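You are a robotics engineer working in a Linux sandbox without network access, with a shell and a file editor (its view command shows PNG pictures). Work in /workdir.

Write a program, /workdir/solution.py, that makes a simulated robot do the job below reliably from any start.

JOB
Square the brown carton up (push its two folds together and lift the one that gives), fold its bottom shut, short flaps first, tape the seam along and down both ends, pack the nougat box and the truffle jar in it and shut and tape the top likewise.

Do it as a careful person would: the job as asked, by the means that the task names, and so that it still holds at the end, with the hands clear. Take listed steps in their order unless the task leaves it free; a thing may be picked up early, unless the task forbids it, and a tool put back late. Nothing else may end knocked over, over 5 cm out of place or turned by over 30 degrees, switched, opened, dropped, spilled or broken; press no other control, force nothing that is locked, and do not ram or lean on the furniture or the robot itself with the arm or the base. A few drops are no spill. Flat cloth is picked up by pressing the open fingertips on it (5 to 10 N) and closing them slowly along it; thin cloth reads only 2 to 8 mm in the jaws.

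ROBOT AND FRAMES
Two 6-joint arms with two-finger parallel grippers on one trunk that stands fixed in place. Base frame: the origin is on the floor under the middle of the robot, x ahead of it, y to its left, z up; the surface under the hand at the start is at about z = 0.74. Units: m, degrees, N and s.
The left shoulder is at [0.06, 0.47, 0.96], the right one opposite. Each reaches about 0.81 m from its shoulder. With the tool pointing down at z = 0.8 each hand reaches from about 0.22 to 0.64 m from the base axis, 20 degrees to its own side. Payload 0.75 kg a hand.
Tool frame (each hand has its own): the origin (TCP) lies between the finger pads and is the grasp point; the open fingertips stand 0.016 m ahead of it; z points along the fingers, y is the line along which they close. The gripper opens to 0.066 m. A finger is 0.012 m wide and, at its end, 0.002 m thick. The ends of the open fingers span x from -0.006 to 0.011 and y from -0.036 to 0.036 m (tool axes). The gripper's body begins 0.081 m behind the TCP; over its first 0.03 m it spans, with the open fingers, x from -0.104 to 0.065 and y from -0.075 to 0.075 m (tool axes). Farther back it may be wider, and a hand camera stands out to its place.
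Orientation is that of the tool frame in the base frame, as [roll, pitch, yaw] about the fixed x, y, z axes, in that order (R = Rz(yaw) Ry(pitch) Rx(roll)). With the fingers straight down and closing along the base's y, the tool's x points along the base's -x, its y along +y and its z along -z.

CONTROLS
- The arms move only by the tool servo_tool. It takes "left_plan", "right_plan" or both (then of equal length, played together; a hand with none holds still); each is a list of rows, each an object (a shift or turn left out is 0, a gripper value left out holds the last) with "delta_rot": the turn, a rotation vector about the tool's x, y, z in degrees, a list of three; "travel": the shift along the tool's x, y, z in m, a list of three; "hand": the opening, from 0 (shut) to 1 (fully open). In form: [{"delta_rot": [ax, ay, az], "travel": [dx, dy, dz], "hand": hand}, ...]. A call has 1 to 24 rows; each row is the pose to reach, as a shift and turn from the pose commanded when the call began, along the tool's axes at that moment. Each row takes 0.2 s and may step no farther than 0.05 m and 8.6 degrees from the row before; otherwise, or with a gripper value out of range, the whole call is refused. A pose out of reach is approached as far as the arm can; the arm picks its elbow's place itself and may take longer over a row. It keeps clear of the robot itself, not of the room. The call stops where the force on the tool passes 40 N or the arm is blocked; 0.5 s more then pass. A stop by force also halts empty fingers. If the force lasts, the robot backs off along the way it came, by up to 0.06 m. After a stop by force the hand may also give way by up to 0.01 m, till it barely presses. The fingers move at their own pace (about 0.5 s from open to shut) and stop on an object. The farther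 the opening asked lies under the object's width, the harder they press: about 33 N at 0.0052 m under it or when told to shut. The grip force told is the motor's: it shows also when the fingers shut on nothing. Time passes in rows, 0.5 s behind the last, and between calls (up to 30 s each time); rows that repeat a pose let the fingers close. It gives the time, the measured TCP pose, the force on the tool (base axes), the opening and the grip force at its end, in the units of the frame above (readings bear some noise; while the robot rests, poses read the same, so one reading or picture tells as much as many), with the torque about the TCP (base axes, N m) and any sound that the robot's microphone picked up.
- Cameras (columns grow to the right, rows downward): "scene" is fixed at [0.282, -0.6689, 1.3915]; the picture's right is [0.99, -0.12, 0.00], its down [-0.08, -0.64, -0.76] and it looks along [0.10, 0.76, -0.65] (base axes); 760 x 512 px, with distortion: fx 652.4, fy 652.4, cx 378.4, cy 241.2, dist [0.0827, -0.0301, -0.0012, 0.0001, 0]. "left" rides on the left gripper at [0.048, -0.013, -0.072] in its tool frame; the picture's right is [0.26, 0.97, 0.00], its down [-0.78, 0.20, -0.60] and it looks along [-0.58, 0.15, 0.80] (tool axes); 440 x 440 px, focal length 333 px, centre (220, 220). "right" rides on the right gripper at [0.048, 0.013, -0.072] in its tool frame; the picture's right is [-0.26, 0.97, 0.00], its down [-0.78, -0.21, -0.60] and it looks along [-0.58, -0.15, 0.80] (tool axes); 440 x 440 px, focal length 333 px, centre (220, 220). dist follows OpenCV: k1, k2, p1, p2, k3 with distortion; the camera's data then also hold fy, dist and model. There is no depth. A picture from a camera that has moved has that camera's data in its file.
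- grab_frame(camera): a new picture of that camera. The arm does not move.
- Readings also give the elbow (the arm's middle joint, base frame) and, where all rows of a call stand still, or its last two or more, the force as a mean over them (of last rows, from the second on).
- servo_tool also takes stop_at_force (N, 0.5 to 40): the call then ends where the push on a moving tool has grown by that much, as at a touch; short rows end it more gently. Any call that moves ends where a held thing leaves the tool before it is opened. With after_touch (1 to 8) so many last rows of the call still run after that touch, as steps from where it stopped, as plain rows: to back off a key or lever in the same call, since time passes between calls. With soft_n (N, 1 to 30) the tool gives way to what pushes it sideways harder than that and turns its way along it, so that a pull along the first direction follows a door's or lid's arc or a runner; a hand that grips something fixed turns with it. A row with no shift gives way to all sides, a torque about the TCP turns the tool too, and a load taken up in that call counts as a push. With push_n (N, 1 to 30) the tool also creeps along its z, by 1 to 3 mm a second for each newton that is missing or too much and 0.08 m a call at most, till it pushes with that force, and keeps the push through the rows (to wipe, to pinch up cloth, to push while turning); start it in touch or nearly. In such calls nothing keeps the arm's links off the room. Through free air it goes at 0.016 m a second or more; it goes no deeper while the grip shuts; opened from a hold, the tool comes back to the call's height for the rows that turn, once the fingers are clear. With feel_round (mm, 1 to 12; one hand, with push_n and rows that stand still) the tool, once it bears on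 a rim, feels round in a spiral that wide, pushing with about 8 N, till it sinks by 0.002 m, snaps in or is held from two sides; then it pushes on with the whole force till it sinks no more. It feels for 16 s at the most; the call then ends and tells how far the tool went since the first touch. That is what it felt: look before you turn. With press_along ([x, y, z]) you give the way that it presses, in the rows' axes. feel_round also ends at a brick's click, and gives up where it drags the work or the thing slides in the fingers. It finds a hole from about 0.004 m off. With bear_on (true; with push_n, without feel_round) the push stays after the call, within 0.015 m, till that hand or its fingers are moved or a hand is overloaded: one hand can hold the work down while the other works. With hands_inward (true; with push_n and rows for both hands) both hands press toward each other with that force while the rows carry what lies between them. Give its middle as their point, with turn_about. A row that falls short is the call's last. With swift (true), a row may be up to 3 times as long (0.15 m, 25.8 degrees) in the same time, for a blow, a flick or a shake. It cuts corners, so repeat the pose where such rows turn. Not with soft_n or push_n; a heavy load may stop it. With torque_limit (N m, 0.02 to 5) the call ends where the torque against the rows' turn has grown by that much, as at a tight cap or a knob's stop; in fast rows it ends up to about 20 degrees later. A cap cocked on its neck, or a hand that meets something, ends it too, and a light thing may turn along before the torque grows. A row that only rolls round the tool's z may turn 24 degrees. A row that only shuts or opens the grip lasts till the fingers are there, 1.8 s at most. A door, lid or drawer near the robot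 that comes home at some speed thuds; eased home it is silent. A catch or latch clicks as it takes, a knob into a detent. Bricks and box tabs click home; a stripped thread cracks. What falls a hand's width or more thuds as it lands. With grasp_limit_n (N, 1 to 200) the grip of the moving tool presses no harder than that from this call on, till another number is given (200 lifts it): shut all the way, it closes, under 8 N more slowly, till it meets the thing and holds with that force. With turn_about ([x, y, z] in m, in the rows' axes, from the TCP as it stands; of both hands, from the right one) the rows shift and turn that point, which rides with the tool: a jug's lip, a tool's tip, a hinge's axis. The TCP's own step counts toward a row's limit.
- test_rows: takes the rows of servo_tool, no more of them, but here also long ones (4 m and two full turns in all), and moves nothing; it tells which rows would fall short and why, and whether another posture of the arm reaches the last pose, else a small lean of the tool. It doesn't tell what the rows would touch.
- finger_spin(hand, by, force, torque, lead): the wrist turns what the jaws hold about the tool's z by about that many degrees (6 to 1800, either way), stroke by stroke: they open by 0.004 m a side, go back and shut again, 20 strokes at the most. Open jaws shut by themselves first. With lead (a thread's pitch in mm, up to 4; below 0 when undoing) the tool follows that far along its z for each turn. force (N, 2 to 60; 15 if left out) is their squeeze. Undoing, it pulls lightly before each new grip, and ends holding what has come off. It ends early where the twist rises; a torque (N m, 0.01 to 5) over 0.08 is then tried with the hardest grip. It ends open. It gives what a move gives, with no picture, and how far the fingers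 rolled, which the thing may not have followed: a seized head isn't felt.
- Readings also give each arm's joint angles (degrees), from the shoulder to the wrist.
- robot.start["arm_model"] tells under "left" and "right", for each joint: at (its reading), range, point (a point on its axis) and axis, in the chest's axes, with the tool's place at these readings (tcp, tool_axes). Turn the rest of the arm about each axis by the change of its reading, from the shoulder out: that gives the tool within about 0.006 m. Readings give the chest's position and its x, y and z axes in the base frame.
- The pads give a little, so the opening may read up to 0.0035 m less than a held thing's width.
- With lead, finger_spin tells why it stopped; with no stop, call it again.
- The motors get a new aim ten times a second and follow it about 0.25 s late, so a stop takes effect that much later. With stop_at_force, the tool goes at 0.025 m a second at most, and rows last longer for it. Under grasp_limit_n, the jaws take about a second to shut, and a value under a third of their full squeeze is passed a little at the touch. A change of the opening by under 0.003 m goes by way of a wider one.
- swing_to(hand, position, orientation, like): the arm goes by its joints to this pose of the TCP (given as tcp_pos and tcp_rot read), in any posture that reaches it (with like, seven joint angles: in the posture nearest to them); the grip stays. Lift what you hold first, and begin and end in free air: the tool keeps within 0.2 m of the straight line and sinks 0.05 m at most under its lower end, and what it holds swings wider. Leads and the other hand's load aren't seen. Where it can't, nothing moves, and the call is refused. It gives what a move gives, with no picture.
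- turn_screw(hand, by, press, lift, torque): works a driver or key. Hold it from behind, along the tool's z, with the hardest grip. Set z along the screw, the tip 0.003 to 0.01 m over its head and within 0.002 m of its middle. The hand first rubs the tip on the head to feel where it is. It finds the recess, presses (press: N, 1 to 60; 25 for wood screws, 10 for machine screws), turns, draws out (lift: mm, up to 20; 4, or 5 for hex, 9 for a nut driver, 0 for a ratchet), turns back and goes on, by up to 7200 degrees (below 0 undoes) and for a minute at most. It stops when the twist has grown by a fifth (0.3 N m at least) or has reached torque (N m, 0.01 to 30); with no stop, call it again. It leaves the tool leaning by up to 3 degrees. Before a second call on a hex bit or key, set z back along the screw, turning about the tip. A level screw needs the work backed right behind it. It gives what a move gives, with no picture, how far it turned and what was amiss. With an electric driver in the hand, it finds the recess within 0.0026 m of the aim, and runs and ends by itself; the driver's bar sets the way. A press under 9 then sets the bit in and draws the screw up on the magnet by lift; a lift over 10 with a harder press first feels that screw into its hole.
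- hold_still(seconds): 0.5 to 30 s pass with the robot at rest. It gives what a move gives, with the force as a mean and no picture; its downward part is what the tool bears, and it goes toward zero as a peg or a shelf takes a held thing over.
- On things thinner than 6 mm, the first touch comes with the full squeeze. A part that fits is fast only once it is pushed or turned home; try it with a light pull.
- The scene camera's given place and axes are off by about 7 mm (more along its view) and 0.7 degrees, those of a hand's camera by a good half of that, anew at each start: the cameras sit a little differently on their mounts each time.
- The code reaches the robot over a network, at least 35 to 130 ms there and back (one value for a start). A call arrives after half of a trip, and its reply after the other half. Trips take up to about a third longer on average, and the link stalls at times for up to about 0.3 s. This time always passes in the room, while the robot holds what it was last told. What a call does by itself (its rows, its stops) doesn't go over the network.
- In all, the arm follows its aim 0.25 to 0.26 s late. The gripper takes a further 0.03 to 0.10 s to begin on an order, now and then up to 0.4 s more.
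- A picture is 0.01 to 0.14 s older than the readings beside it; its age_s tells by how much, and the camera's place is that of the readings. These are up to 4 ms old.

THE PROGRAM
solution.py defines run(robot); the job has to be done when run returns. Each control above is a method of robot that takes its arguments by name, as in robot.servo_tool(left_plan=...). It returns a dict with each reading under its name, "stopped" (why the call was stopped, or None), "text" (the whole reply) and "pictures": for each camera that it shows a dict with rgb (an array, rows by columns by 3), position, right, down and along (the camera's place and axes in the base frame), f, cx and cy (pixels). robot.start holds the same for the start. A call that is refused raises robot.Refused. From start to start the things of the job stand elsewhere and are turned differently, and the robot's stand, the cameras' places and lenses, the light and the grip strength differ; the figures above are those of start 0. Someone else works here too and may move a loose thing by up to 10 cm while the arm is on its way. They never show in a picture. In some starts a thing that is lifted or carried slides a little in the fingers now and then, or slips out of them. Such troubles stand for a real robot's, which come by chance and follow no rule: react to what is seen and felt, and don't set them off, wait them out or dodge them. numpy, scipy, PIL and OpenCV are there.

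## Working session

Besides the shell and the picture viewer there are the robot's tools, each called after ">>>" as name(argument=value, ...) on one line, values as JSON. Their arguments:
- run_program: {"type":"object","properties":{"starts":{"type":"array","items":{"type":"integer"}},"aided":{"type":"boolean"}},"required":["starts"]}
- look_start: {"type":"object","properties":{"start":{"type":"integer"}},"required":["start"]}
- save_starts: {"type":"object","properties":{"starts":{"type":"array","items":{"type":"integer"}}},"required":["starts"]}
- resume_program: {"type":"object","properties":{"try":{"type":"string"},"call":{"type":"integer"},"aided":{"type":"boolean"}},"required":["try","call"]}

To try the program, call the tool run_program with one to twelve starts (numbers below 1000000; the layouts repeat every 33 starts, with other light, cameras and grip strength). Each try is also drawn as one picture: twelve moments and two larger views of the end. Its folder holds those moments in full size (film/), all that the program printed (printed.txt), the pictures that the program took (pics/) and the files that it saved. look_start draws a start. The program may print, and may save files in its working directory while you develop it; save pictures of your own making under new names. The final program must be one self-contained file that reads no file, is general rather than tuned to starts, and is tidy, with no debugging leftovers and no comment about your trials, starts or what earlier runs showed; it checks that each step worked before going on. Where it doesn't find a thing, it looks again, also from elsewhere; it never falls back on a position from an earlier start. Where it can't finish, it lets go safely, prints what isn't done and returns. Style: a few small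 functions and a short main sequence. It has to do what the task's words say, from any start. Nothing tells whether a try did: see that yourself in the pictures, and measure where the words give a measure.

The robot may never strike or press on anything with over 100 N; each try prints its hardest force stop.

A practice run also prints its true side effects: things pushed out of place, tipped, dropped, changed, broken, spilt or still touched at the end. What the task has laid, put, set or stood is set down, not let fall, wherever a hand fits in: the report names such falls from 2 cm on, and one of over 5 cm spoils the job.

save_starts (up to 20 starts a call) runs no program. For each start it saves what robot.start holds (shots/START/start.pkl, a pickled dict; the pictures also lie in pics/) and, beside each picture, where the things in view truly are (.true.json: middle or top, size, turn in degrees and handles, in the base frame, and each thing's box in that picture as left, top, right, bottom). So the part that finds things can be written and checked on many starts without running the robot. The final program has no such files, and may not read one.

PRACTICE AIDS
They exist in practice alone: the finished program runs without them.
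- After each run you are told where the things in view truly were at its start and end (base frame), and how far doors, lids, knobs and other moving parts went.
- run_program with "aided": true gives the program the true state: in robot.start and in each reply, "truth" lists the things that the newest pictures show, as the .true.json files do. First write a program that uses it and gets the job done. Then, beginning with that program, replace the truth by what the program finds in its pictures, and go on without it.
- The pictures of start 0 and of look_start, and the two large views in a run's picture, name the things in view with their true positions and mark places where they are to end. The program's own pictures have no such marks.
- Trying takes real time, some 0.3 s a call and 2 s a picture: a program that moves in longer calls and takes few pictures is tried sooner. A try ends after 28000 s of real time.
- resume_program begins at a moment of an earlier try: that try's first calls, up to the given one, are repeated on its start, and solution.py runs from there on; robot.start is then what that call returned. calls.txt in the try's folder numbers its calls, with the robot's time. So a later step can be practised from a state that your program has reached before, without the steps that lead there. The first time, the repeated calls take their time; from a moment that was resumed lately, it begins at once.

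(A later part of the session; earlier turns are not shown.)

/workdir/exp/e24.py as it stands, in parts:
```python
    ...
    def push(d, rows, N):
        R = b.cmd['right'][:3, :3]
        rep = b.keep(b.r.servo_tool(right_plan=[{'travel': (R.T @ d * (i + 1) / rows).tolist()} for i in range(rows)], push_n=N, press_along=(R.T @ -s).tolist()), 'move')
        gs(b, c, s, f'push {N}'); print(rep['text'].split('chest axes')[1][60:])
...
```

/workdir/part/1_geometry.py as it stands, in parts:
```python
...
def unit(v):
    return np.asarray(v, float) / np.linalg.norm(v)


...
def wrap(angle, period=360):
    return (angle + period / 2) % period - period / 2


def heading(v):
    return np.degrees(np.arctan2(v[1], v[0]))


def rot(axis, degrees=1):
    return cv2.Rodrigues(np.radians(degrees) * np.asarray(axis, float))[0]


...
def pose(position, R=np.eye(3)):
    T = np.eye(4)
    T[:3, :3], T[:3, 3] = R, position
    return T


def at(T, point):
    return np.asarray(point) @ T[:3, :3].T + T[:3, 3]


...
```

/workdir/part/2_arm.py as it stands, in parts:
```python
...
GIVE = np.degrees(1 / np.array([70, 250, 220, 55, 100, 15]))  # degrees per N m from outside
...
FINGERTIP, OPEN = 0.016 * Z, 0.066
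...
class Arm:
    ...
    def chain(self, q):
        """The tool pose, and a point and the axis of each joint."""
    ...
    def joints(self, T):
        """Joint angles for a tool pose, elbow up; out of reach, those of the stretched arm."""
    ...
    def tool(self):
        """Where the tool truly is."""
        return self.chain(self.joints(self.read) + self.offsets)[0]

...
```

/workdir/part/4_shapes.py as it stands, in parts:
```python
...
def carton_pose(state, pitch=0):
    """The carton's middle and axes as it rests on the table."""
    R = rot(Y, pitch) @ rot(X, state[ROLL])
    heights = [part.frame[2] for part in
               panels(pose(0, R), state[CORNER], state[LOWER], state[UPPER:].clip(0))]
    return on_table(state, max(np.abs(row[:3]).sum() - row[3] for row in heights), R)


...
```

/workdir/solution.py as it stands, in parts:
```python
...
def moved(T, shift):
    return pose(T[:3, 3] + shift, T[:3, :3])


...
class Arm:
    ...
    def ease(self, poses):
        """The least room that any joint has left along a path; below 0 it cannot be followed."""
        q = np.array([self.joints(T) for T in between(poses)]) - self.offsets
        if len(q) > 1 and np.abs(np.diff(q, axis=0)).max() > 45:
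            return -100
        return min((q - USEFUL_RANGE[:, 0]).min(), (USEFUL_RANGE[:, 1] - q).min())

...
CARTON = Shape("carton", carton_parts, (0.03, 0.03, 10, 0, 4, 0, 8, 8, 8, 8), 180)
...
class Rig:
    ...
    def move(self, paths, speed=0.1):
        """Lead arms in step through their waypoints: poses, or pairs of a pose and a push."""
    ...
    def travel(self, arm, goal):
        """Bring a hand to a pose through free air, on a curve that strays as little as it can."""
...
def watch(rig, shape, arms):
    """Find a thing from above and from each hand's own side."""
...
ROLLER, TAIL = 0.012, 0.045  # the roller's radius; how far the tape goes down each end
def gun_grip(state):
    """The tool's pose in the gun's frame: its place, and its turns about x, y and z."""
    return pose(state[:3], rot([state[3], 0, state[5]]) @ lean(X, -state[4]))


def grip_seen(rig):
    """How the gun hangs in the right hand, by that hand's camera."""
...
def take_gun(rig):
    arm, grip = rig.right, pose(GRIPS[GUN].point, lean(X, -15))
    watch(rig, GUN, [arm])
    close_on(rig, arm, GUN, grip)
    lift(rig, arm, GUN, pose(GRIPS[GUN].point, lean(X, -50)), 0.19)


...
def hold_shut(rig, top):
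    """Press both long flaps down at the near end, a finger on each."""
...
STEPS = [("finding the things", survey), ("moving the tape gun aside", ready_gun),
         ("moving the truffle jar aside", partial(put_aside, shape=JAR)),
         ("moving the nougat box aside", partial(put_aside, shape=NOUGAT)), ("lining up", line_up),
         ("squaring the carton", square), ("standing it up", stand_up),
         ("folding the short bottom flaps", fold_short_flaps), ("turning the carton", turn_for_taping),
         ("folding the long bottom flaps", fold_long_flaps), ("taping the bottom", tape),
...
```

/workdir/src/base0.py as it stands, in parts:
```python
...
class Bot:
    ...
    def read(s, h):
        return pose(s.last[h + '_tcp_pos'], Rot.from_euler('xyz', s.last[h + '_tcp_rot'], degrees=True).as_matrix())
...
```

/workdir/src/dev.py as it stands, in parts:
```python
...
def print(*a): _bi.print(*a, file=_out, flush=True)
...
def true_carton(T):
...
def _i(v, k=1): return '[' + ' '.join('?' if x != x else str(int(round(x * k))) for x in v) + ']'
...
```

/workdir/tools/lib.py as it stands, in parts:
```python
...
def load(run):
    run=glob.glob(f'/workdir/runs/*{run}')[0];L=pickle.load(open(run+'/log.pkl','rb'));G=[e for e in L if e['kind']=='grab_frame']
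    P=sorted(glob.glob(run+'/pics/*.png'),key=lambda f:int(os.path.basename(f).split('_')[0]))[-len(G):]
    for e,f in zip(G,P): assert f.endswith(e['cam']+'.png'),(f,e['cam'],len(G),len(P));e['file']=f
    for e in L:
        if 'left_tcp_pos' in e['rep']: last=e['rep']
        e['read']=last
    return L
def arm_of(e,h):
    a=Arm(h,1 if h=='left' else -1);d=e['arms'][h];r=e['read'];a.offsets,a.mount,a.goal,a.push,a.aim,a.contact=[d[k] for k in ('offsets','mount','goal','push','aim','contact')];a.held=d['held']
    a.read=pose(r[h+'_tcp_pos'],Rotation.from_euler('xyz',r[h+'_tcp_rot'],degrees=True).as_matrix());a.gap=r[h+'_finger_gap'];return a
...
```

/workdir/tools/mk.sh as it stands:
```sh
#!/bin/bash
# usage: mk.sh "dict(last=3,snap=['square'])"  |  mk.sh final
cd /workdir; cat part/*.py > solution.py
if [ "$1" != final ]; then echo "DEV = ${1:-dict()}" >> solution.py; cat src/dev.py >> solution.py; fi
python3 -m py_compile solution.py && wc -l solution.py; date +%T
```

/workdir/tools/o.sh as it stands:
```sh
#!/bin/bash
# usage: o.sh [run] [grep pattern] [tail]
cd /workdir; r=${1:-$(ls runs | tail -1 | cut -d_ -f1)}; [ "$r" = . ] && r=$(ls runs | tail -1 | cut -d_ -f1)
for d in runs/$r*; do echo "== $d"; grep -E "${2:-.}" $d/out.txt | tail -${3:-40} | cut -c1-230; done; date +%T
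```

View /workdir/view/a.jpg

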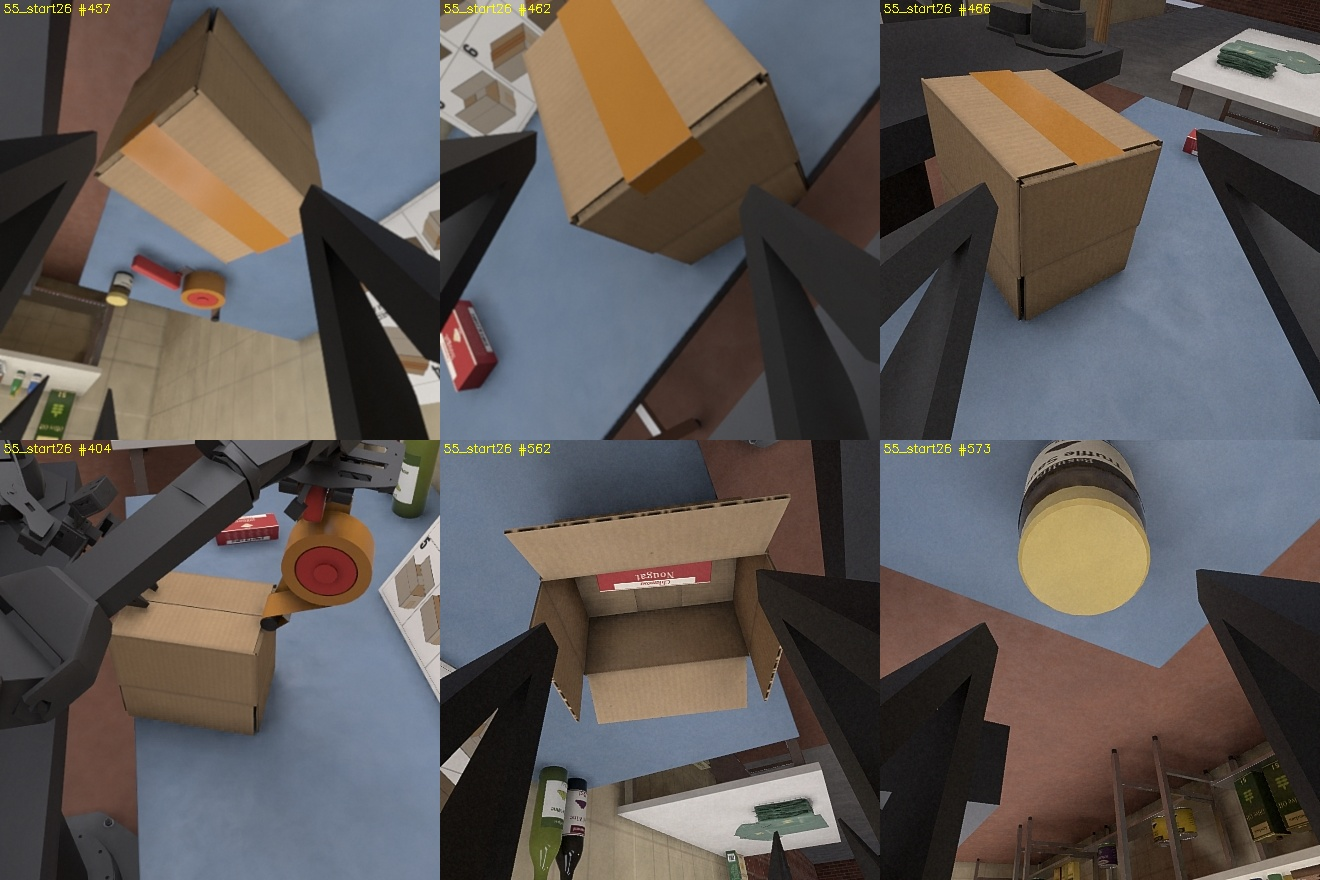

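```bash
cd /workdir && sed -n 1,52p exp/lib1.py | cut -c1-260; grep -n -A12 "^def ld" src/base0.py exp/*.py | head -30 | cut -c1-200
```

```text
def inhand(b):
    g = things(b.log[-1])['red tape gun']; T = b.read('right'); c = np.array(g['centre']); h = np.array(g['handles'][0])
    R = Rot.align_vectors([unit(c - h), -T[:3, 1]], [unit([0.0935, 0.0175, 0]), Y], weights=[np.inf, 1])[0].as_matrix()
    G = pose(h + R @ [0.236, -0.034, 0], R); return np.linalg.inv(G) @ T
def gs(b, c, s, tag=''):
    if 'red tape gun' not in things(b.log[-1]): print(tag, 'unseen'); return
    H = inhand(b); G = b.read('right') @ np.linalg.inv(H); n = np.cross(Z, -s); v = G[:3, 3] - c; C, a = truepose(b, False)
    print(f'#{b.n}', tag, 'roller', np.round([1000 * v @ k for k in (-s, n, Z)]), 'th %.0f yaw %.0f beta %.0f a %.0f' % (np.degrees(np.arctan2(-G[2, 0], G[:3, 0] @ -s)), np.degrees(np.arcsin(G[:3, 0] @ n)), np.degrees(np.arcsin(H[0, 2])), H[0, 3] * 1000), 'gap
def longflaps(b, f0=0):
    b.grab('scene'); C, a = truepose(b)
    HN = {'left': hinge(C, a, Y), 'right': hinge(C, a, -Y)}
    P = lambda h, *a: flap_pose(b, h, HN, *a)
    b.move(grip={'left': 1, 'right': 1})
    for h in HN: go(b, h, sh(P(h, f0, .055, 60, 0, .025), .08 * Z + .03 * HN[h][1]))
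    b.move(**{h: sh(P(h, f0, .055, 60, 0, .025), .03 * HN[h][1]) for h in HN})
    b.move(**{h: P(h, f0, .055, 60, 0, .025) for h in HN})
    b.move(v=.05, **{h: [P(h, x, .055, 60, np.clip(x / 10, 0, 5)) for x in np.linspace(f0 - 10, 90, 12)] for h in HN}); state(b, 'long'); hold(b, 4)
    b.move(v=.05, **{h: [P(h, x, .055, 60) for x in (70, 50, 30)] for h in HN}); b.move(**{h: sh(b.cmd[h], .08 * Z + .05 * HN[h][1]) for h in HN}); state(b, 'let go')
def takegun(b):
    b.grab('scene'); g = things(b.log[-1]).get('red tape gun') or b.gun
    Rg = rot(Z, g['yaw']); G = pose(np.array(g['handles'][0]) + Rg @ [0.236, -0.034, 0], Rg)
    H = pose([-0.19, 0.034, 0.0], rot(Z, -7 - g['yaw']) @ rot(Y, -15) @ DOWN @ rot(Z, 180))
    b.move(grip={'right': .7}); go(b, 'right', sh(G @ H, 0.15 * Z)); settle(b, .003, right=sh(G @ H, 0.04 * Z)); settle(b, .002, right=G @ H)
    b.move(grip={'right': 0}); hold(b); b.move(right=sh(G @ H, 0.17 * Z), v=0.08); b.grab('right'); hold(b); return inhand(b)
def tape(b, H):
    b.grab('scene'); C, a = truepose(b); c = C[:3, 3] + .052 * Z; n = hinge(C, a, Y)[1]; s = np.cross(Z, n); B = rot(Z, heading(-s))
    gun = lambda x, z, th, F=(0, 0): ld(b, 'right', pose(c - s * x + z * Z, B @ rot(Y, th) @ rot(X, 90)) @ H, -s * F[0] + Z * (F[1] + 3))
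    def seq(*rows):
        for x, z, th, F, pic in rows:
            b.move(right=gun(x, z, th, F), v=.04, w=20); gs(b, c, s, f'{x} {z} {th} {F}')
            if pic: b.grab('scene')
    go(b, 'right', sh(gun(.14, .03, 60), -.15 * n)); b.move(right=sh(gun(.15, -.04, 85), -.12 * n))
    L = lambda z, F=0: ld(b, 'left', tip(c + .065 * s + z * Z, lean(s, 55), (.008, 0, .016)), -F * Z)
    b.move(grip={'left': 1}); go(b, 'left', L(.09)); settle(b, left=L(.05))
    for f in (50, 60, 70, 80, 90):
        r = .054; b.move(left=L(r * np.cos(np.radians(f)), (f - 40) / 50 * 16), grip={'left': (2 * (.0715 - r * np.sin(np.radians(f)))) / .066}, v=.04)
    b.move(right=gun(.15, -.04, 85)); b.grab('scene'); state(b)
    seq((.125, -.045, 98, (0, 0), 0), (.098, -.04, 98, (-4, 0), 0), (.098, .0, 98, (-4, 2), 0), (.105, .025, 95, (-1, 3), 0), (.08, .025, 80, (0, 3), 0), (.07, .012, 70, (0, -5), 0), (.02, .012, 70, (-1, -6), 0))
    b.move(left=sh(b.cmd['left'], .06 * Z), grip={'left': 1})
    L = lambda z, F=0: ld(b, 'left', tip(c + .058 * n + z * Z, lean(n, 50), (.008, 0, .016)), -F * Z)
    b.move(left=sh(b.cmd['left'], .09 * n)); go(b, 'left', sh(L(.04), .02 * n)); settle(b, left=L(.01)); b.move(left=L(0, 16), v=.04); state(b); print('RESUME', b.n)
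    seq((-.04, .012, 55, (-1, -6), 0), (-.095, .012, 38, (-1, -6), 1), (-.125, .012, 35, (0, 0), 0), (-.12, -.008, 35, (0, 0), 1), (-.10, -.008, 35, (4, 0), 0), (-.10, -.03, 35, (4, -2), 0), (-.10, -.055, 35, (4, -2), 1), (-.105, -.055, 50, (4, 0), 0), (-.105,
    state(b); b.move(left=sh(b.cmd['left'], .08 * Z)); b.move(right=sh(b.cmd['right'], .1 * Z)); b.move(right=sh(b.cmd['right'], [.1, -.3, 0])); b.grab('scene')
    go(b, 'left', look('left', c + .1 * s - .03 * Z, c + .2 * s + .12 * n + .12 * Z, -Z)); b.grab('left'); state(b)
def putgun(b, yaw=-7):
    hold(b); H = inhand(b); beta = np.degrees(np.arcsin(H[0, 2])); Rg = rot(Z, yaw); G = pose(np.array([.489, -.416, .769]) + Rg @ [0.1425, -0.0515, 0], Rg)
    Rt = Rg @ rot(Y, -18) @ DOWN @ rot(Z, 180); piv = pt(G, [.012, 0, -.029])
    P = [pose(pt(about(piv, rot(Rg[:, 1], t)) @ G, H[:3, 3]), Rt) for t in np.linspace(beta - 18, 0, 6)]
    A = b.cmd['right']
    for u in np.linspace(0, 1, 9)[1:]: b.move(right=blend(A, sh(P[0], .06 * Z), u)); gunstate(b)
    b.move(right=P[0], v=.06); b.move(right=P[1:] + [sh(P[-1], .004 * Z)], v=.05); b.grab('right'); hold(b); gunstate(b, 'down'); b.show('', ['right'])
    b.move(grip={'right': .7}); b.move(right=sh(b.cmd['right'], .15 * Z)); gunstate(b, 'left')
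src/base0.py:145:def ld(b, h, T, F): return loaded(h, T, np.asarray(F, float), q6(b.last, h))
src/base0.py-146-def alpha(b):
src/base0.py-147-    T = things(b.log[-1]); return next((t['now'] if 'back' not in n else 180 - t['now'] for n, t in T.items() if 'wall' in n), -1)
src/base0.py-148-def resync(b):
src/base0.py-149-    for h in ('left', 'right'): b.swing(h, sh(b.read(h), 0.01 * Z), b.last[h + '_joint angles'])
src/base0.py-150-def settle(b, tol=0.001, n=4, v=0.06, **goal):
src/base0.py-151-    b.move(v=v, **goal)
src/base0.py-152-    for i in range(n):
src/base0.py-153-        e = {h: goal[h][:3, 3] - b.read(h)[:3, 3] for h in goal}
src/base0.py-154-        e = {h: d for h, d in e.items() if np.linalg.norm(d * [.4, .4, 1]) > tol}
src/base0.py-155-        if not e: break
src/base0.py-156-        b.move(**{h: sh(b.cmd[h], np.clip(d * 0.8, -.006, .006)) for h, d in e.items()})
src/base0.py-157-def touch(b, **start):
```

```bash
cd /workdir && cat > tools/gun.py <<'E'
# usage: gun.py RUN [from to]: true roller position in the carton top's frame during draw_tape
exec(open('/workdir/tools/lib.py').read())
L=load(sys.argv[1]);first=True
for e in L:
    if e['kind']=='grab_frame' and any(s.startswith('draw_tape') for s in e['stack']) and 'red tape gun' in e['truth']:
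        if first: print(e['truth']['red tape gun']);first=False
E
OMP_NUM_THREADS=1 python tools/gun.py 055_start26
```

```text
{'name': 'red tape gun', 'centre': [0.513, -0.47, 0.931], 'size': [0.307, 0.125, 0.058], 'yaw': -20.0, 'tilt': 35, 'foot_top_z': [0.819, 1.044], 'handles': [[0.435, -0.461, 0.985]]}
```

```bash
cd /workdir && cat > tools/gun.py <<'E'
# usage: gun.py RUN [from to]: roller position (believed / true) in the carton top's frame during draw_tape
exec(open('/workdir/tools/lib.py').read())
L=load(sys.argv[1]);a,b=(int(sys.argv[2]),int(sys.argv[3])) if len(sys.argv)>2 else (0,9999);last=None
for e in L:
    if a<=e['n']<=b and e['kind']=='servo_tool' and any(s.startswith('draw_tape') for s in e['stack']) and any(s.startswith('sweep') for s in e['stack']) and not any(s.startswith('hold_') for s in e['stack']):
        A=arm_of(e,'right');T=A.tool();st=e['things']['carton'];top=carton_pose(st)@pose(.052*Z);o=f"#{e['n']} want{_i(at(np.linalg.inv(top)@A.goal,A.contact),1000)} F{_i(A.push@top[:3,:3])} read{_i(at(np.linalg.inv(top)@T,A.contact),1000)}"
        g=e['truth'].get('red tape gun');c=true_carton(e['truth'])
        if g and c:
            h=np.array(g['handles'][0]);R=Rotation.align_vectors([unit(g['centre']-h),-T[:3,1]*np.sign(T[:3,1]@top[:3,1])],[unit([.0935,.0175,0]),Z],weights=[np.inf,1])[0].as_matrix()
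            G=pose(h+R@[.236,-.034,0],R);hd=st[2]+wrap(heading(c[0][:3,0])-st[2],180);tt=pose(c[0][:3,3]+.052*Z,rot(Z,hd));G=np.linalg.inv(tt)@G
            o+=f" true{_i(G[:3,3],1000)} th{heading(G[::2,0]*[1,-1]):.0f} beta{heading((T[:3,:3].T@R[:,0])[::2]):.0f} C{_i(tt[:3,3]-top[:3,3],1000)} h{hd-st[2]:.0f} {_i(c[2][[0,2,4,6]])}"
        print(o,e['rep'].get('heard',''),e['rep']['stopped'] or '')
E
OMP_NUM_THREADS=1 python tools/gun.py 055_start26; grep -h roller runs/04[3-7]_start26/out.txt | cut -c1-170 | head -42
```

```text
#399 want[115 0 -45] F[0 0 0] read[115 0 -48] true[193 73 -38] th84 beta61 C[2 -1 0] h1 [90 90 1 0]  
#401 want[115 0 -45] F[-4 0 0] read[111 -1 -51] true[190 73 -41] th84 beta62 C[2 -1 0] h1 [90 90 1 0]  
#403 want[115 0 0] F[-4 0 1] read[103 6 6] true[185 82 16] th83 beta62 C[2 -1 0] h1 [90 90 1 0]  
#405 want[111 0 16] F[-1 0 1] read[103 5 19] true[184 81 33] th81 beta62 C[2 -1 0] h1 [90 90 1 0]  
#407 want[90 0 18] F[0 0 0] read[89 1 15] true[161 -79 42] th69 beta40 C[2 -1 0] h1 [90 90 1 0]  
#409 want[80 0 12] F[0 0 -5] read[83 -1 10] true[152 76 50] th60 beta62 C[2 -1 0] h1 [90 90 1 0] rip 
#411 want[20 0 12] F[-1 0 -6] read[18 0 9] true[85 79 53] th58 beta62 C[2 -1 0] h1 [90 90 1 0] rip, rip 
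#423 want[-40 0 12] F[-1 0 -6] read[-41 -2 9] true[13 77 66] th44 beta62 C[2 -1 0] h1 [90 90 1 0] rip, rip 
#425 want[-98 0 12] F[-1 0 -6] read[-106 -2 5] true[-69 78 78] th27 beta62 C[2 -1 0] h1 [90 90 1 0] rip, rip 
#427 want[-119 0 12] F[-1 0 0] read[-126 0 8] true[-94 -75 78] th26 beta40 C[2 -1 0] h1 [90 90 1 0]  
#429 want[-118 0 -6] F[0 0 -1] read[-121 0 -11] true[-88 -75 60] th25 beta40 C[2 -1 0] h1 [90 90 1 0]  
#431 want[-115 0 -12] F[4 0 -1] read[-113 1 -13] true[-83 80 54] th26 beta61 C[2 -1 0] h1 [90 90 1 0] rip 
#433 want[-115 0 -45] F[4 0 -1] read[-113 -1 -45] true[-79 77 19] th29 beta61 C[2 -1 0] h1 [90 90 1 0]  
#435 want[-115 0 -45] F[4 0 0] read[-113 0 -45] true[-64 -73 3] th48 beta41 C[2 -1 0] h1 [90 90 1 0] snap 
#437 want[-145 0 -45] F[0 0 0] read[-146 0 -46] true[-98 -71 0] th49 beta41 C[2 -1 0] h1 [90 90 1 0]  
#32 0.125 -0.045 98 (0, 0) roller [116.  -4. -46.] th 98 yaw -2 beta 51 a -196 gap 0.0216 F [-11. -13.  -7.] Mn -0.14 box [ -0.  -0. -52.] -21 
#33 0.098 -0.04 98 (-4, 0) roller [115. -10. -62.] th 92 yaw -3 beta 50 a -197 gap 0.0223 F [18. 18. -3.] Mn -0.50 box [ -0.  -0. -52.] -21 rip
#34 0.098 0.0 98 (-4, 2) roller [113.  -6. -20.] th 92 yaw -2 beta 50 a -197 gap 0.0225 F [  3.  -2. -10.] Mn -0.70 box [ -0.  -0. -52.] -21 snap, rip
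#35 0.105 0.025 95 (-1, 3) roller [103.  -4.   9.] th 94 yaw -3 beta 50 a -198 gap 0.0221 F [ 3.  2. -9.] Mn -0.07 box [ -0.  -0. -52.] -21 rip
#36 0.08 0.025 80 (0, 3) roller [74.  3. 15.] th 80 yaw -1 beta 51 a -198 gap 0.0216 F [ 7. 17. -1.] Mn 0.27 box [ -0.  -0. -52.] -21 
#37 0.07 0.012 70 (0, -5) roller [71. -2. 11.] th 68 yaw -1 beta 50 a -197 gap 0.0216 F [ 2. 10.  8.] Mn -0.16 box [ -0.  -0. -52.] -21 rip
#38 0.02 0.012 70 (-1, -6) roller [27. -3. 10.] th 67 yaw -2 beta 50 a -198 gap 0.0216 F [2. 5. 4.] Mn -0.48 box [ -0.  -0. -52.] -21 rip
#45 -0.04 0.012 55 (-1, -6) roller [-39.  -5.  10.] th 53 yaw -2 beta 50 a -197 gap 0.0219 F [ 2. -4.  1.] Mn -0.11 box [ -0.  -0. -52.] -21 rip, rip
#46 -0.095 0.012 38 (-1, -6) roller [-93.  -7.  11.] th 35 yaw -1 beta 51 a -197 gap 0.0219 F [  7. -10.  -0.] Mn -0.09 box [ -0.  -0. -52.] -21 rip
#48 -0.125 0.012 35 (0, 0) roller [-128.   -5.   10.] th 35 yaw -1 beta 51 a -197 gap 0.0216 F [  8. -11.  -4.] Mn 0.55 box [ -0.  -0. -52.] -21 
#49 -0.12 -0.008 35 (0, 0) roller [-128.   -0.   -5.] th 36 yaw -1 beta 51 a -197 gap 0.0216 F [-0.  1. -1.] Mn 0.34 box [ -0.  -0. -52.] -21 
#51 -0.1 -0.008 35 (4, 0) roller [-116.   -4.  -10.] th 34 yaw -1 beta 49 a -197 gap 0.0216 F [-14.   9.  -2.] Mn 0.41 box [ -0.  -0. -52.] -21 rip
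#52 -0.1 -0.03 35 (4, -2) roller [-116.   -2.  -10.] th 34 yaw -1 beta 48 a -196 gap 0.0216 F [-10.   1.   9.] Mn -0.20 box [ -0.  -0. -52.] -21 
#53 -0.1 -0.055 35 (4, -2) roller [-115.   -5.  -12.] th 27 yaw -1 beta 46 a -196 gap 0.0225 F [-13.   2.  12.] Mn -0.70 box [ -0.  -0. -52.] -21 
#55 -0.105 -0.055 50 (4, 0) roller [-116.   -2.   -8.] th 40 yaw -1 beta 44 a -195 gap 0.023 F [-14.   6.  14.] Mn -0.83 box [  0.   0. -52.] -21 
#56 -0.105 -0.055 65 (4, 0) roller [-115.   -3.   -3.] th 59 yaw -4 beta 41 a -194 gap 0.0221 F [-12.   7.  22.] Mn -0.54 box [  0.   0. -52.] -21 
#58 -0.11 -0.055 80 (4, 0) roller [-117.   -1.    2.] th 81 yaw -5 beta 39 a -193 gap 0.0219 F [-4.  6. 28.] Mn 0.18 box [  0.   0. -52.] -21 rip
#60 -0.15 -0.045 80 (0, 0) roller [-117.   -5.   -1.] th 70 yaw -4 beta 43 a -192 gap 0.023 F [ 2. -8. 15.] Mn -0.85 box [  0.   0. -52.] -21 rip
```

```bash
cd /workdir && sed -i 's/-T\[:3,1\]\*np.sign(T\[:3,1\]@top\[:3,1\])\],\[unit(\[.0935,.0175,0\]),Z\]/-T[:3,1]],[unit([.0935,.0175,0]),Y]/' tools/gun.py && OMP_NUM_THREADS=1 python tools/gun.py 055_start26;  grep -l roller runs/0[34]*/out.txt; grep -h roller runs/03[5-9]_start26/out.txt runs/04[0-2]_start26/out.txt| sed 's/gap [0-9.]* //; s/F \[[^]]*\] Mn [-0-9.]* //; s/beta.*box/box/' | cut -c1-130 | head -60
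```

```text
#399 want[115 0 -45] F[0 0 0] read[115 0 -48] true[115 -2 -47] th95 beta51 C[2 -1 0] h1 [90 90 1 0]  
#401 want[115 0 -45] F[-4 0 0] read[111 -1 -51] true[113 -3 -50] th94 beta51 C[2 -1 0] h1 [90 90 1 0]  
#403 want[115 0 0] F[-4 0 1] read[103 6 6] true[108 6 5] th94 beta51 C[2 -1 0] h1 [90 90 1 0]  
#405 want[111 0 16] F[-1 0 1] read[103 5 19] true[107 6 19] th92 beta51 C[2 -1 0] h1 [90 90 1 0]  
#407 want[90 0 18] F[0 0 0] read[89 1 15] true[91 0 15] th80 beta51 C[2 -1 0] h1 [90 90 1 0]  
#409 want[80 0 12] F[0 0 -5] read[83 -1 10] true[86 0 11] th71 beta51 C[2 -1 0] h1 [90 90 1 0] rip 
#411 want[20 0 12] F[-1 0 -6] read[18 0 9] true[21 2 11] th69 beta51 C[2 -1 0] h1 [90 90 1 0] rip, rip 
#423 want[-40 0 12] F[-1 0 -6] read[-41 -2 9] true[-40 0 10] th54 beta51 C[2 -1 0] h1 [90 90 1 0] rip, rip 
#425 want[-98 0 12] F[-1 0 -6] read[-106 -2 5] true[-103 1 9] th37 beta51 C[2 -1 0] h1 [90 90 1 0] rip, rip 
#427 want[-119 0 12] F[-1 0 0] read[-126 0 8] true[-126 3 9] th36 beta51 C[2 -1 0] h1 [90 90 1 0]  
#429 want[-118 0 -6] F[0 0 -1] read[-121 0 -11] true[-121 3 -9] th36 beta51 C[2 -1 0] h1 [90 90 1 0]  
#431 want[-115 0 -12] F[4 0 -1] read[-113 1 -13] true[-116 3 -15] th36 beta51 C[2 -1 0] h1 [90 90 1 0] rip 
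#433 want[-115 0 -45] F[4 0 -1] read[-113 -1 -45] true[-117 1 -49] th39 beta50 C[2 -1 0] h1 [90 90 1 0]  
#435 want[-115 0 -45] F[4 0 0] read[-113 0 -45] true[-121 5 -48] th58 beta52 C[2 -1 0] h1 [90 90 1 0] snap 
#437 want[-145 0 -45] F[0 0 0] read[-146 0 -46] true[-156 6 -49] th59 beta52 C[2 -1 0] h1 [90 90 1 0]  
runs/036_start26/out.txt
runs/037_start26/out.txt
runs/038_start26/out.txt
runs/039_start26/out.txt
runs/040_start26/out.txt
runs/047_start26/out.txt
runs/048_start26/out.txt
#3 0.125 -0.045 88 (0, 0) roller [116.  -2. -45.] th 88 yaw -1 box [  0.   0. -52.] 147 
#4 0.115 -0.045 88 (0, 0) roller [115.   1. -45.] th 88 yaw -0 box [  0.   0. -52.] 147 
#5 0.108 -0.045 88 (-2, 0) roller [114.   1. -48.] th 87 yaw -0 box [  0.   0. -52.] 147 
#6 0.1 -0.045 88 (-4, 0) roller [114.  -0. -57.] th 83 yaw -1 box [  0.   0. -52.] 147 
#8 0.1 -0.025 88 (-4, 2) roller [115.  -3. -36.] th 83 yaw -1 box [ -0.  -0. -52.] 147 
#10 0.1 -0.005 88 (-4, 2) roller [113.  -3. -11.] th 83 yaw -1 box [ -1.  -0. -51.] 147 
#12 0.1 0.008 85 (-3, 0) roller [115.  -2.  -0.] th 80 yaw -1 box [ -0.  -0. -52.] 147 
#14 0.08 0.012 78 (-3, -5) roller [113.  -4.  -6.] th 70 yaw -2 box [ -2.  -0. -50.] 147 
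#16 0.05 0.012 70 (-3, -8) roller [ 99. -11.   1.] th 60 yaw -3 box [-10.  -1. -45.] 147 
#18 0.01 0.012 70 (-3, -8) roller [ 28. -36.  12.] th 59 yaw -10 box [-45. -17. -52.] 130 
#3 0.12 -0.045 88 (0, 0) roller [114.  -1. -44.] th 88 yaw -0 box [  0.   0. -52.] 147 
#4 0.105 -0.045 88 (-3, 0) roller [114.  -3. -56.] th 85 yaw -1 box [  0.   0. -52.] 147 
#5 0.105 -0.005 88 (-3, 2) roller [113.  -1.  -5.] th 85 yaw -0 box [ -0.  -0. -52.] 147 
#6 0.11 0.02 88 (-1, 3) roller [97.  3. 24.] th 87 yaw 1 box [  0.   0. -52.] 147 rip
#8 0.11 0.04 85 (0, 3) roller [104.   1.  45.] th 85 yaw 0 box [  0.   0. -52.] 147 
#10 0.08 0.03 75 (0, 3) roller [74.  5. 21.] th 74 yaw -0 box [  0.   0. -52.] 147 
#12 0.06 0.012 70 (0, -5) roller [64.  1. 10.] th 68 yaw -0 box [  0.   0. -52.] 147 rip
#14 0.03 0.012 70 (-1, -6) roller [31. -2. 10.] th 68 yaw -0 box [  0.   0. -52.] 147 rip
#16 0.0 0.012 70 (-1, -6) roller [ 1. -2. 10.] th 68 yaw -0 box [  0.   0. -52.] 147 rip
#3 0.125 -0.045 98 (0, 0) roller [117.  -0. -45.] th 98 yaw 0 box [  0.   0. -52.] 147 
#4 0.098 -0.04 98 (-4, 0) roller [115.  -3. -61.] th 93 yaw -2 box [  0.   0. -52.] 147 
#5 0.098 -0.02 98 (-4, 2) roller [116.  -2. -36.] th 92 yaw -1 box [ -0.  -0. -52.] 147 rip
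#6 0.098 0.0 98 (-4, 2) roller [113.  -1.  -9.] th 92 yaw 0 box [ -1.  -0. -51.] 147 rip
#8 0.105 0.025 95 (-1, 3) roller [94.  3. 29.] th 94 yaw 1 box [  0.   0. -52.] 147 rip
#9 0.08 0.025 80 (0, 3) roller [71.  5. 14.] th 80 yaw -0 box [  0.   0. -52.] 147 
#10 0.07 0.012 70 (0, -5) roller [72.  1. 10.] th 68 yaw -0 box [  0.   0. -52.] 147 rip
#11 0.02 0.012 70 (-1, -6) roller [21. -2. 10.] th 68 yaw -0 box [  0.   0. -52.] 147 rip
#20 -0.04 0.012 55 (-1, -6) roller [-40.  -3.  11.] th 52 yaw -0 box [  0.   0. -52.] 147 rip, rip
#5 -0.04 0.012 55 (-1, -6) roller [ -4. -10.  13.] th 48 yaw -4 box [ -0.   1. -52.] 147 rip
#47 0.125 -0.045 98 (0, 0) roller [116.  -4. -45.] th 98 yaw -2 box [ -0.   1. -52.] 156 
#48 0.098 -0.04 98 (-4, 0) roller [114.  -5. -61.] th 93 yaw -2 box [ -0.   1. -52.] 156 
#49 0.098 0.0 98 (-4, 2) roller [113.   2.  -0.] th 91 yaw 1 box [ -0.   1. -52.] 156 rip, rip
#50 0.105 0.025 95 (-1, 3) roller [93.  6. 29.] th 94 yaw 1 box [ -0.   1. -52.] 156 
#51 0.08 0.025 80 (0, 3) roller [76.  6. 16.] th 80 yaw -0 box [ -0.   1. -52.] 156 
#52 0.07 0.012 70 (0, -5) roller [74.  4. 11.] th 68 yaw 0 box [ -0.   1. -52.] 156 rip
#53 0.02 0.012 70 (-1, -6) roller [27.  2. 11.] th 67 yaw 0 box [ -0.   1. -52.] 156 rip
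#61 -0.04 0.012 55 (-1, -6) roller [-39.  -0.  10.] th 52 yaw 0 box [ -0.   1. -52.] 156 rip, rip
#62 -0.095 0.012 38 (-1, -6) roller [-97.  -4.  11.] th 35 yaw -0 box [ -0.   1. -52.] 156 rip, rip
#64 -0.125 0.012 35 (0, 0) roller [-130.   -1.   10.] th 35 yaw 0 box [ -0.   1. -52.] 156 
#65 -0.12 -0.008 35 (0, 0) roller [-127.    1.   -3.] th 35 yaw 0 box [ -0.   1. -52.] 156 
#67 -0.1 -0.008 35 (4, 0) roller [-117.    0.  -11.] th 35 yaw -0 box [ -0.   1. -52.] 156 rip
#68 -0.1 -0.03 35 (4, -2) roller [-116.    1.  -11.] th 33 yaw 0 box [ -0.   1. -52.] 156 
#69 -0.1 -0.055 35 (4, -2) roller [-115.    4.  -66.] th 41 yaw 1 box [  2.   0. -52.] 156 rip
#71 -0.105 -0.055 50 (4, 0) roller [-122.    4.  -70.] th 54 yaw -0 box [  2.   0. -52.] 156 
#72 -0.105 -0.055 65 (4, 0) roller [-138.    4.  -62.] th 70 yaw -0 box [  2.   0. -52.] 156 
#74 -0.11 -0.055 80 (4, 0) roller [-153.    4.  -48.] th 86 yaw -0 box [  2.   0. -52.] 156 
#76 -0.15 -0.045 80 (0, 0) roller [-163.   -4.  -48.] th 83 yaw -1 box [  2.   0. -52.] 156 
```

```bash
cd /workdir && cat > exp/f2.py <<'E'

def tools_(rig):
    arm = rig.right; top, grip = rig.top, rig.gg
    def ways(x, z, slope, push_x=0, push_z=0, y=0):
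        return {arm: (top @ pose([x, y, z], rot(Y, slope) @ rot(X, 90)) @ grip, top[:3, :3] @ [push_x, 0, push_z])}
    def go(*rows, v=.04):
        for r in rows:
            rig.heard = ''; rig.move({arm: [ways(*r)[arm]]}, v); rep = _spy.log[-1]['rep']; G = np.linalg.inv(top) @ arm.tool() @ np.linalg.inv(grip); c = true_carton(_spy.truth)
            print(f'#{_spy.n}', _i(r[:2], 1000), r[2:], 'at', _i(G[:3, 3], 1000), f'th{heading(G[::2, 0] * [1, -1]):.0f}', 'F', _i(rep['right_contact_force'] @ top[:3, :3]), c and _i(c[0][:3, 3], 1000), rig.heard)
    return arm, top, ways, go
def prep(rig):
    state = watch(rig, CARTON, rig.arms); take_gun(rig); rig.top = carton_pose(state) @ pose(0.052 * Z); rig.gg = gun_grip(grip_seen(rig))
    arm, top, ways, go = tools_(rig)
    rig.travel(arm, moved(ways(.145, -TAIL, 85)[arm][0], -0.1 * top[:3, 1]))
    rig.gg = gun_grip(grip_seen(rig)); arm.contact = np.linalg.inv(rig.gg)[:3, 3]
    hold_shut(rig, top); tools_(rig)[3]((.14, -TAIL, 92))
def first(rig):
    arm, top, ways, go = tools_(rig); _spy.grab_frame(camera='scene'); e = .115
    print([round(arm.ease([ways(e, -.045, th)[arm][0]])) for th in (90, 95, 100, 105, 110)])
    for F in (4, 6, 8, 10):
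        go((e + .003, -.05, 98), (e, -.05, 98, -F), (e, -.035, 98, -F), (e, -.015, 98, -F), (e + .01, -.015, 98)); _spy.grab_frame(camera='right'); go((e + .02, -.05, 98))
STEPS[10:] = [('prep', prep), ('first', first)]
E
tools/mk.sh "dict(tries=1)" && cat exp/f2.py >> solution.py
```

```text
1424 solution.py
15:36:31
```

>>> resume_program(try="runs/055_start26", call=358, aided=true)

```text
start 26: the program ran to its end; ended at 774 s after 64 calls; force stops 0; side effects: order back bottom is still touched; order front bottom is still touched; order gun is still touched; picture: runs/056_start26/film.png
truly, at the start (base frame, m): brown carton middle [0.455, 0.02, 0.742], turned -90.0 degrees; nougat box middle [0.508, 0.251, 0.757], turned -147.0 degrees; brown carton inside top [0.41, 0.02, 0.813], turned -90.0 degrees; truffle jar middle [0.363, -0.264, 0.776], turned -54.0 degrees; brown carton back bottom flap middle [0.369, -0.12, 0.751], turned to 0.0 degrees (shut 90.0, open 0.0); brown carton left bottom flap middle [0.373, 0.05, 0.748], turned to 0.0 degrees (shut 90.0, open 0.0); brown carton front bottom flap middle [0.369, 0.02, 0.742], turned to 0.0 degrees (shut 90.0, open 0.0); brown carton left wall middle [0.455, 0.05, 0.748], turned to 2.0 degrees (shut 90.0, open 0.0); brown carton back wall middle [0.455, -0.12, 0.751], turned to 178.0 degrees (shut 90.0, open 0.0); brown carton right wall middle [0.455, -0.15, 0.744], turned to 2.0 degrees (shut 90.0, open 0.0); brown carton left top flap middle [0.537, 0.05, 0.748], turned to 0.0 degrees (shut 90.0, open 0.0); brown carton back top flap middle [0.541, -0.12, 0.751], turned to 0.0 degrees (shut 90.0, open 0.0); brown carton right top flap middle [0.537, -0.15, 0.744],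 turned to -0.0 degrees (shut 90.0, open 0.0); brown carton front top flap middle [0.541, 0.02, 0.742], turned to 0.0 degrees (shut 90.0, open 0.0); red tape gun middle [0.489, -0.416, 0.769], turned 10.0 degrees
truly, at the end (base frame, m): brown carton middle [0.342, -0.083, 0.861], turned -22.0 degrees; nougat box middle [0.514, 0.39, 0.757], turned 0.0 degrees; truffle jar middle [0.362, -0.571, 0.776], turned 136.0 degrees; brown carton left bottom flap middle [0.308, 0.009, 0.908], turned to 90.0 degrees (shut 90.0, open 0.0); brown carton left wall middle [0.275, 0.022, 0.861], turned to 89.8 degrees (shut 90.0, open 0.0); brown carton back bottom flap middle [0.383, 0.018, 0.912], turned to 90.3 degrees (shut 90.0, open 0.0); brown carton front bottom flap middle [0.356, -0.049, 0.912], turned to 90.3 degrees (shut 90.0, open 0.0); red tape gun middle [0.56, -0.103, 0.992], turned 156.0 degrees; brown carton back wall middle [0.396, 0.051, 0.861], turned to 90.2 degrees (shut 90.0, open 0.0); brown carton right bottom flap middle [0.431, -0.041, 0.908], turned to 90.0 degrees (shut 90.0, open 0.0); brown carton left top flap middle [0.275, 0.022, 0.779], turned to 0.0 degrees (shut 90.0, open 0.0); brown carton back top flap middle [0.396, 0.05, 0.775], turned to 0.2 degrees (shut 90.0, open 0.0); brown carton right wall middle [0.464, -0.054, 0.861], turned to 89.8 degrees (shut 90.0, open 0.0); brown carton front top flap middle [0.342, -0.082, 0.775], turned to 1.1 degrees (shut 90.0, open 0.0); brown carton right top flap middle [0.464, -0.054, 0.779], turned to -0.0 degrees (shut 90.0, open 0.0); leaflet middle [0.824, -0.05, 0.873], turned -90.0 degrees
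truly, parts that move: brown carton back bottom flap turns from 90 (shut) to 0 (open) degrees: 0 at the start, -11.9 to 90.3 on the way, 90.3 at the end; brown carton left bottom flap turns from 90 (shut) to 0 (open) degrees: 0 at the start, 0 to 138.4 on the way, 90 at the end; brown carton front bottom flap turns from 90 (shut) to 0 (open) degrees: 0 at the start, -1.2 to 90.3 on the way, 90.3 at the end; brown carton left wall turns from 90 (shut) to 0 (open) degrees: 2 at the start, 2 to 135 on the way, 89.8 at the end; brown carton back wall turns from 90 (shut) to 0 (open) degrees: 178 at the start, 45 to 178 on the way, 90.2 at the end; brown carton right wall turns from 90 (shut) to 0 (open) degrees: 2 at the start, 2 to 135 on the way, 89.8 at the end; brown carton left top flap turns from 90 (shut) to 0 (open) degrees: 0 at the start, 0 to 0 on the way, 0 at the end; brown carton back top flap turns from 90 (shut) to 0 (open) degrees: 0 at the start, -0.2 to 3.2 on the way, 0.2 at the end
```

```bash
cd /workdir && tools/o.sh
```

```text
== runs/056_start26
resume /workdir/runs/055_start26/key10.pkl 0.0009000000000000119
#364 carton [372 -19] [-23 0 90 0 52 102 51 96] s=0.98 (0s) | C[375 -19 861] h-22 up0 a90 B[51 87 51 87] T[1 0 0 0]
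#364 carton [372 -19] [-23 0 90 0 52 103 51 96] s=0.98 (0s) | C[375 -19 861] h-22 up0 a90 B[51 87 51 87] T[1 0 0 0]
#368 tape gun [631 -565] [-19] s=0.83 (1s) | err [-1 3] yaw -19.0 tilt 0 z 0.769
#372 tape gun [630 -568] [-20] s=0.81 (1s) | err [-2 1] yaw -19.0 tilt 0 z 0.769
#390 [140 -45] (92,) at [141 -1 -46] th92 F [-11 -14 -10] [375 -19 861] 
DONE 10 prep call=391 t=742 C[375 -19 861] h-22 up0 a90 B[90 90 90 90] T[1 0 0 0]
[40, 34, 26, 15, -6]
#393 [118 -50] (98,) at [120 1 -50] th98 F [-10 -13 -8] [375 -19 861] 
#394 [115 -50] (98, -4) at [111 -1 -53] th99 F [18 19 1] [374 -19 861] 
#395 [115 -35] (98, -4) at [110 1 -36] th98 F [-8 -16 -10] [374 -19 861] 
#396 [115 -15] (98, -4) at [110 1 -17] th98 F [-9 -16 -12] [374 -19 861] 
#397 [125 -15] (98,) at [126 -1 -15] th98 F [-11 -17 -13] [374 -19 861] 
#399 [135 -50] (98,) at [134 -1 -52] th98 F [16 20 2] [374 -19 861] 
#400 [118 -50] (98,) at [118 0 -54] th98 F [15 20 1] [374 -19 861] 
#401 [115 -50] (98, -6) at [104 1 -51] th99 F [19 17 1] [374 -19 861] rip
#402 [115 -35] (98, -6) at [103 3 -36] th99 F [-7 -14 -12] [374 -18 861] rip
#403 [115 -15] (98, -6) at [102 3 -17] th99 F [-5 -13 -11] [374 -18 862] rip
#404 [125 -15] (98,) at [127 1 -17] th98 F [-12 -16 -12] [374 -18 861] 
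#406 [135 -50] (98,) at [134 -1 -54] th98 F [14 19 1] [374 -18 861] snap
#407 [118 -50] (98,) at [117 1 -54] th98 F [15 20 1] [374 -18 861] 
#408 [115 -50] (98, -8) at [96 4 -52] th100 F [20 19 1] [374 -18 862] 
#409 [115 -35] (98, -8) at [95 4 -36] th99 F [-5 -14 -10] [373 -18 862] rip
#410 [115 -15] (98, -8) at [94 4 -15] th100 F [-7 -17 -12] [372 -18 863] 
#411 [125 -15] (98,) at [127 -1 -15] th98 F [-12 -16 -12] [374 -18 861] 
#413 [135 -50] (98,) at [136 1 -52] th98 F [16 19 2] [374 -18 861] snap
#414 [118 -50] (98,) at [117 2 -54] th98 F [15 19 1] [374 -18 861] 
#415 [115 -50] (98, -10) at [91 4 -52] th100 F [19 18 1] [369 -16 862] 
#416 [115 -35] (98, -10) at [89 6 -36] th100 F [-5 -16 -12] [368 -16 862] rip
#417 [115 -15] (98, -10) at [87 5 -14] th100 F [-6 -18 -13] [366 -15 863] 
#418 [125 -15] (98,) at [124 -1 -16] th98 F [-11 -15 -12] [369 -16 861] 
#420 [135 -50] (98,) at [134 0 -53] th98 F [16 20 1] [369 -16 861] snap
DONE 11 first call=421 t=774 C[369 -16 861] h-22 up0 a90 B[90 90 90 90] T[1 0 0 0]
END 422 C[369 -16 861] h-22 up0 a90 B[90 90 90 90] T[1 0 0 0]
15:41:53
```

```bash
cd /workdir && cat > tools/gun2.py <<'E'
exec(open('/workdir/tools/lib.py').read())
L=load(sys.argv[1])
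for e in L:
    if str(e['n']) in sys.argv[2:]:
        A=arm_of(e,'right');T=A.tool();st=e['things']['carton'];top=carton_pose(st)@pose(.052*Z)
        _,P,H=A.chain(A.joints(T));J=np.cross(H,at(T,A.contact)-P)@top[:3,:3];C=J.T@np.diag(np.radians(GIVE))@J*1000
        g=e['truth'].get('red tape gun');c=true_carton(e['truth'])
        h=np.array(g['handles'][0]);R=Rotation.align_vectors([unit(g['centre']-h),-T[:3,1]],[unit([.0935,.0175,0]),Y],weights=[np.inf,1])[0].as_matrix()
        G=pose(h+R@[.236,-.034,0],R);G=np.linalg.inv(top)@G
        print(e['n'],'read',_i(at(np.linalg.inv(top)@T,A.contact),1000),'true',_i(G[:3,3],1000),f"th{heading(G[::2,0]*[1,-1]):.1f}",'handle',_i(at(np.linalg.inv(top),h),1000),'carton z',_i(c[0][:3,2]@top[:3,:3],57.3),'gap',A.gap,'C',C[[0,0,2,0],[0,2,2,1]].round(1),'dq',(A.joints(A.aim)-A.joints(A.read)).round(1), _i(at(arm_of(e,'left').tool(),FINGERTIP),1000))
E
OMP_NUM_THREADS=1 python tools/gun2.py 056_start26 393 394 396 400 401 403 407 408 410 415; OMP_NUM_THREADS=1 python tools/gun2.py 055_start26 409 411 423 425 429 431 433 435
```

```text
393 read [120 1 -50] true [119 -2 -46] th98.1 handle [187 -4 183] carton z [0 0 57] gap 0.0216 C [ 7.3 -0.5  2.3 -2.1] dq [-0.1 -0.8 -1.2  0.9  0.1 -0.2] [316 6 921]
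394 read [111 -1 -53] true [116 -5 -51] th97.4 handle [180 -4 179] carton z [0 0 57] gap 0.0219 C [ 7.3 -0.5  2.3 -2. ] dq [ 1.9 -2.9 -0.2  1.3  0.   2.5] [316 6 921]
396 read [110 1 -17] true [115 -3 -15] th96.8 handle [177 -3 216] carton z [0 0 57] gap 0.0219 C [ 7.3 -0.6  2.3 -2.1] dq [ 1.7 -0.4 -2.1  0.7  0.7  2.9] [316 6 921]
400 read [118 0 -54] true [121 -3 -52] th97.4 handle [185 -3 178] carton z [0 0 57] gap 0.0219 C [ 7.3 -0.5  2.3 -2.1] dq [ 0.  -3.4  0.3  0.4 -0.7 -0.4] [316 6 921]
401 read [104 1 -51] true [117 -1 -53] th94.9 handle [171 -2 180] carton z [0 0 57] gap 0.0223 C [ 7.3 -0.6  2.3 -2. ] dq [ 2.3 -2.6 -0.3  1.7  0.2  3. ] [316 6 921]
403 read [102 3 -17] true [115 0 -19] th94.9 handle [169 0 214] carton z [0 0 57] gap 0.0223 C [ 7.3 -0.6  2.3 -2. ] dq [ 1.9 -0.6 -1.7  1.4  0.7  3.2] [316 6 921]
407 read [117 1 -54] true [120 -1 -53] th97.6 handle [185 -4 177] carton z [0 0 57] gap 0.0219 C [ 7.3 -0.5  2.3 -2.1] dq [ 0.1 -2.8 -0.8  0.1  0.1 -0.2] [316 6 921]
408 read [96 4 -52] true [115 2 -57] th93.6 handle [164 2 177] carton z [0 0 57] gap 0.0232 C [ 7.4 -0.6  2.3 -1.9] dq [ 2.5 -2.9 -0.2  1.8  0.5  3.9] [316 6 921]
410 read [94 4 -15] true [114 1 -21] th93.5 handle [162 2 212] carton z [-1 0 57] gap 0.023 C [ 7.3 -0.7  2.3 -1.9] dq [ 2.5 -0.7 -1.4  1.3  0.3  3.6] [316 6 921]
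415 read [91 4 -52] true [110 1 -59] th94.1 handle [161 3 174] carton z [0 0 57] gap 0.023 C [ 7.3 -0.6  2.3 -1.8] dq [ 3.1 -2.8 -0.3  2.4  0.5  4.5] [316 6 921]
409 read [83 -1 10] true [88 1 10] th70.9 handle [43 -4 244] carton z [0 0 57] gap 0.0216 C [ 7.4  0.7  2.4 -1.9] dq [ 0.5 -1.7  0.3 -0.7 -0.4  1.3] [317 5 921]
411 read [18 0 9] true [23 2 11] th69.0 handle [-30 -3 244] carton z [0 0 57] gap 0.0216 C [ 7.4  0.8  2.4 -1.4] dq [ 0.4 -1.3 -0.1  0.1  0.5  1.2] [317 5 921]
423 read [-41 -2 9] true [-38 0 10] th54.5 handle [-147 -4 222] carton z [0 0 57] gap 0.0216 C [ 6.8  1.3  2.6 -0.9] dq [ 0.5 -0.1 -0.6  0.4  0.2  1.9] [393 31 920]
425 read [-106 -2 5] true [-101 0 9] th37.5 handle [-268 -5 180] carton z [0 0 57] gap 0.0216 C [ 5.9  1.4  3.1 -0.4] dq [-0.  -0.2 -1.2  0.1  0.2  1.3] [393 31 920]
429 read [-121 0 -11] true [-119 1 -9] th35.5 handle [-291 -3 155] carton z [0 0 57] gap 0.0216 C [ 5.7  1.3  3.2 -0.3] dq [-0.2 -0.5 -0.5 -1.2  0.3 -1. ] [393 31 920]
431 read [-113 1 -13] true [-114 2 -16] th36.3 handle [-284 -2 151] carton z [0 0 57] gap 0.0219 C [ 5.7  1.3  3.2 -0.4] dq [-1.7 -1.2  0.  -1.5  0.3 -1.9] [393 31 920]
433 read [-113 -1 -45] true [-115 -1 -49] th39.5 handle [-275 -2 127] carton z [0 0 57] gap 0.0219 C [ 5.8  1.2  3.1 -0.4] dq [-1.7 -2.3 -0.1 -1.   0.2 -1.7] [393 31 920]
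435 read [-113 0 -45] true [-119 4 -48] th58.1 handle [-215 -2 171] carton z [0 0 57] gap 0.0221 C [ 6.8  1.1  2.5 -0.3] dq [-1.9 -2.6  0.3 -1.3 -0.5 -2.8] [393 31 920]
```

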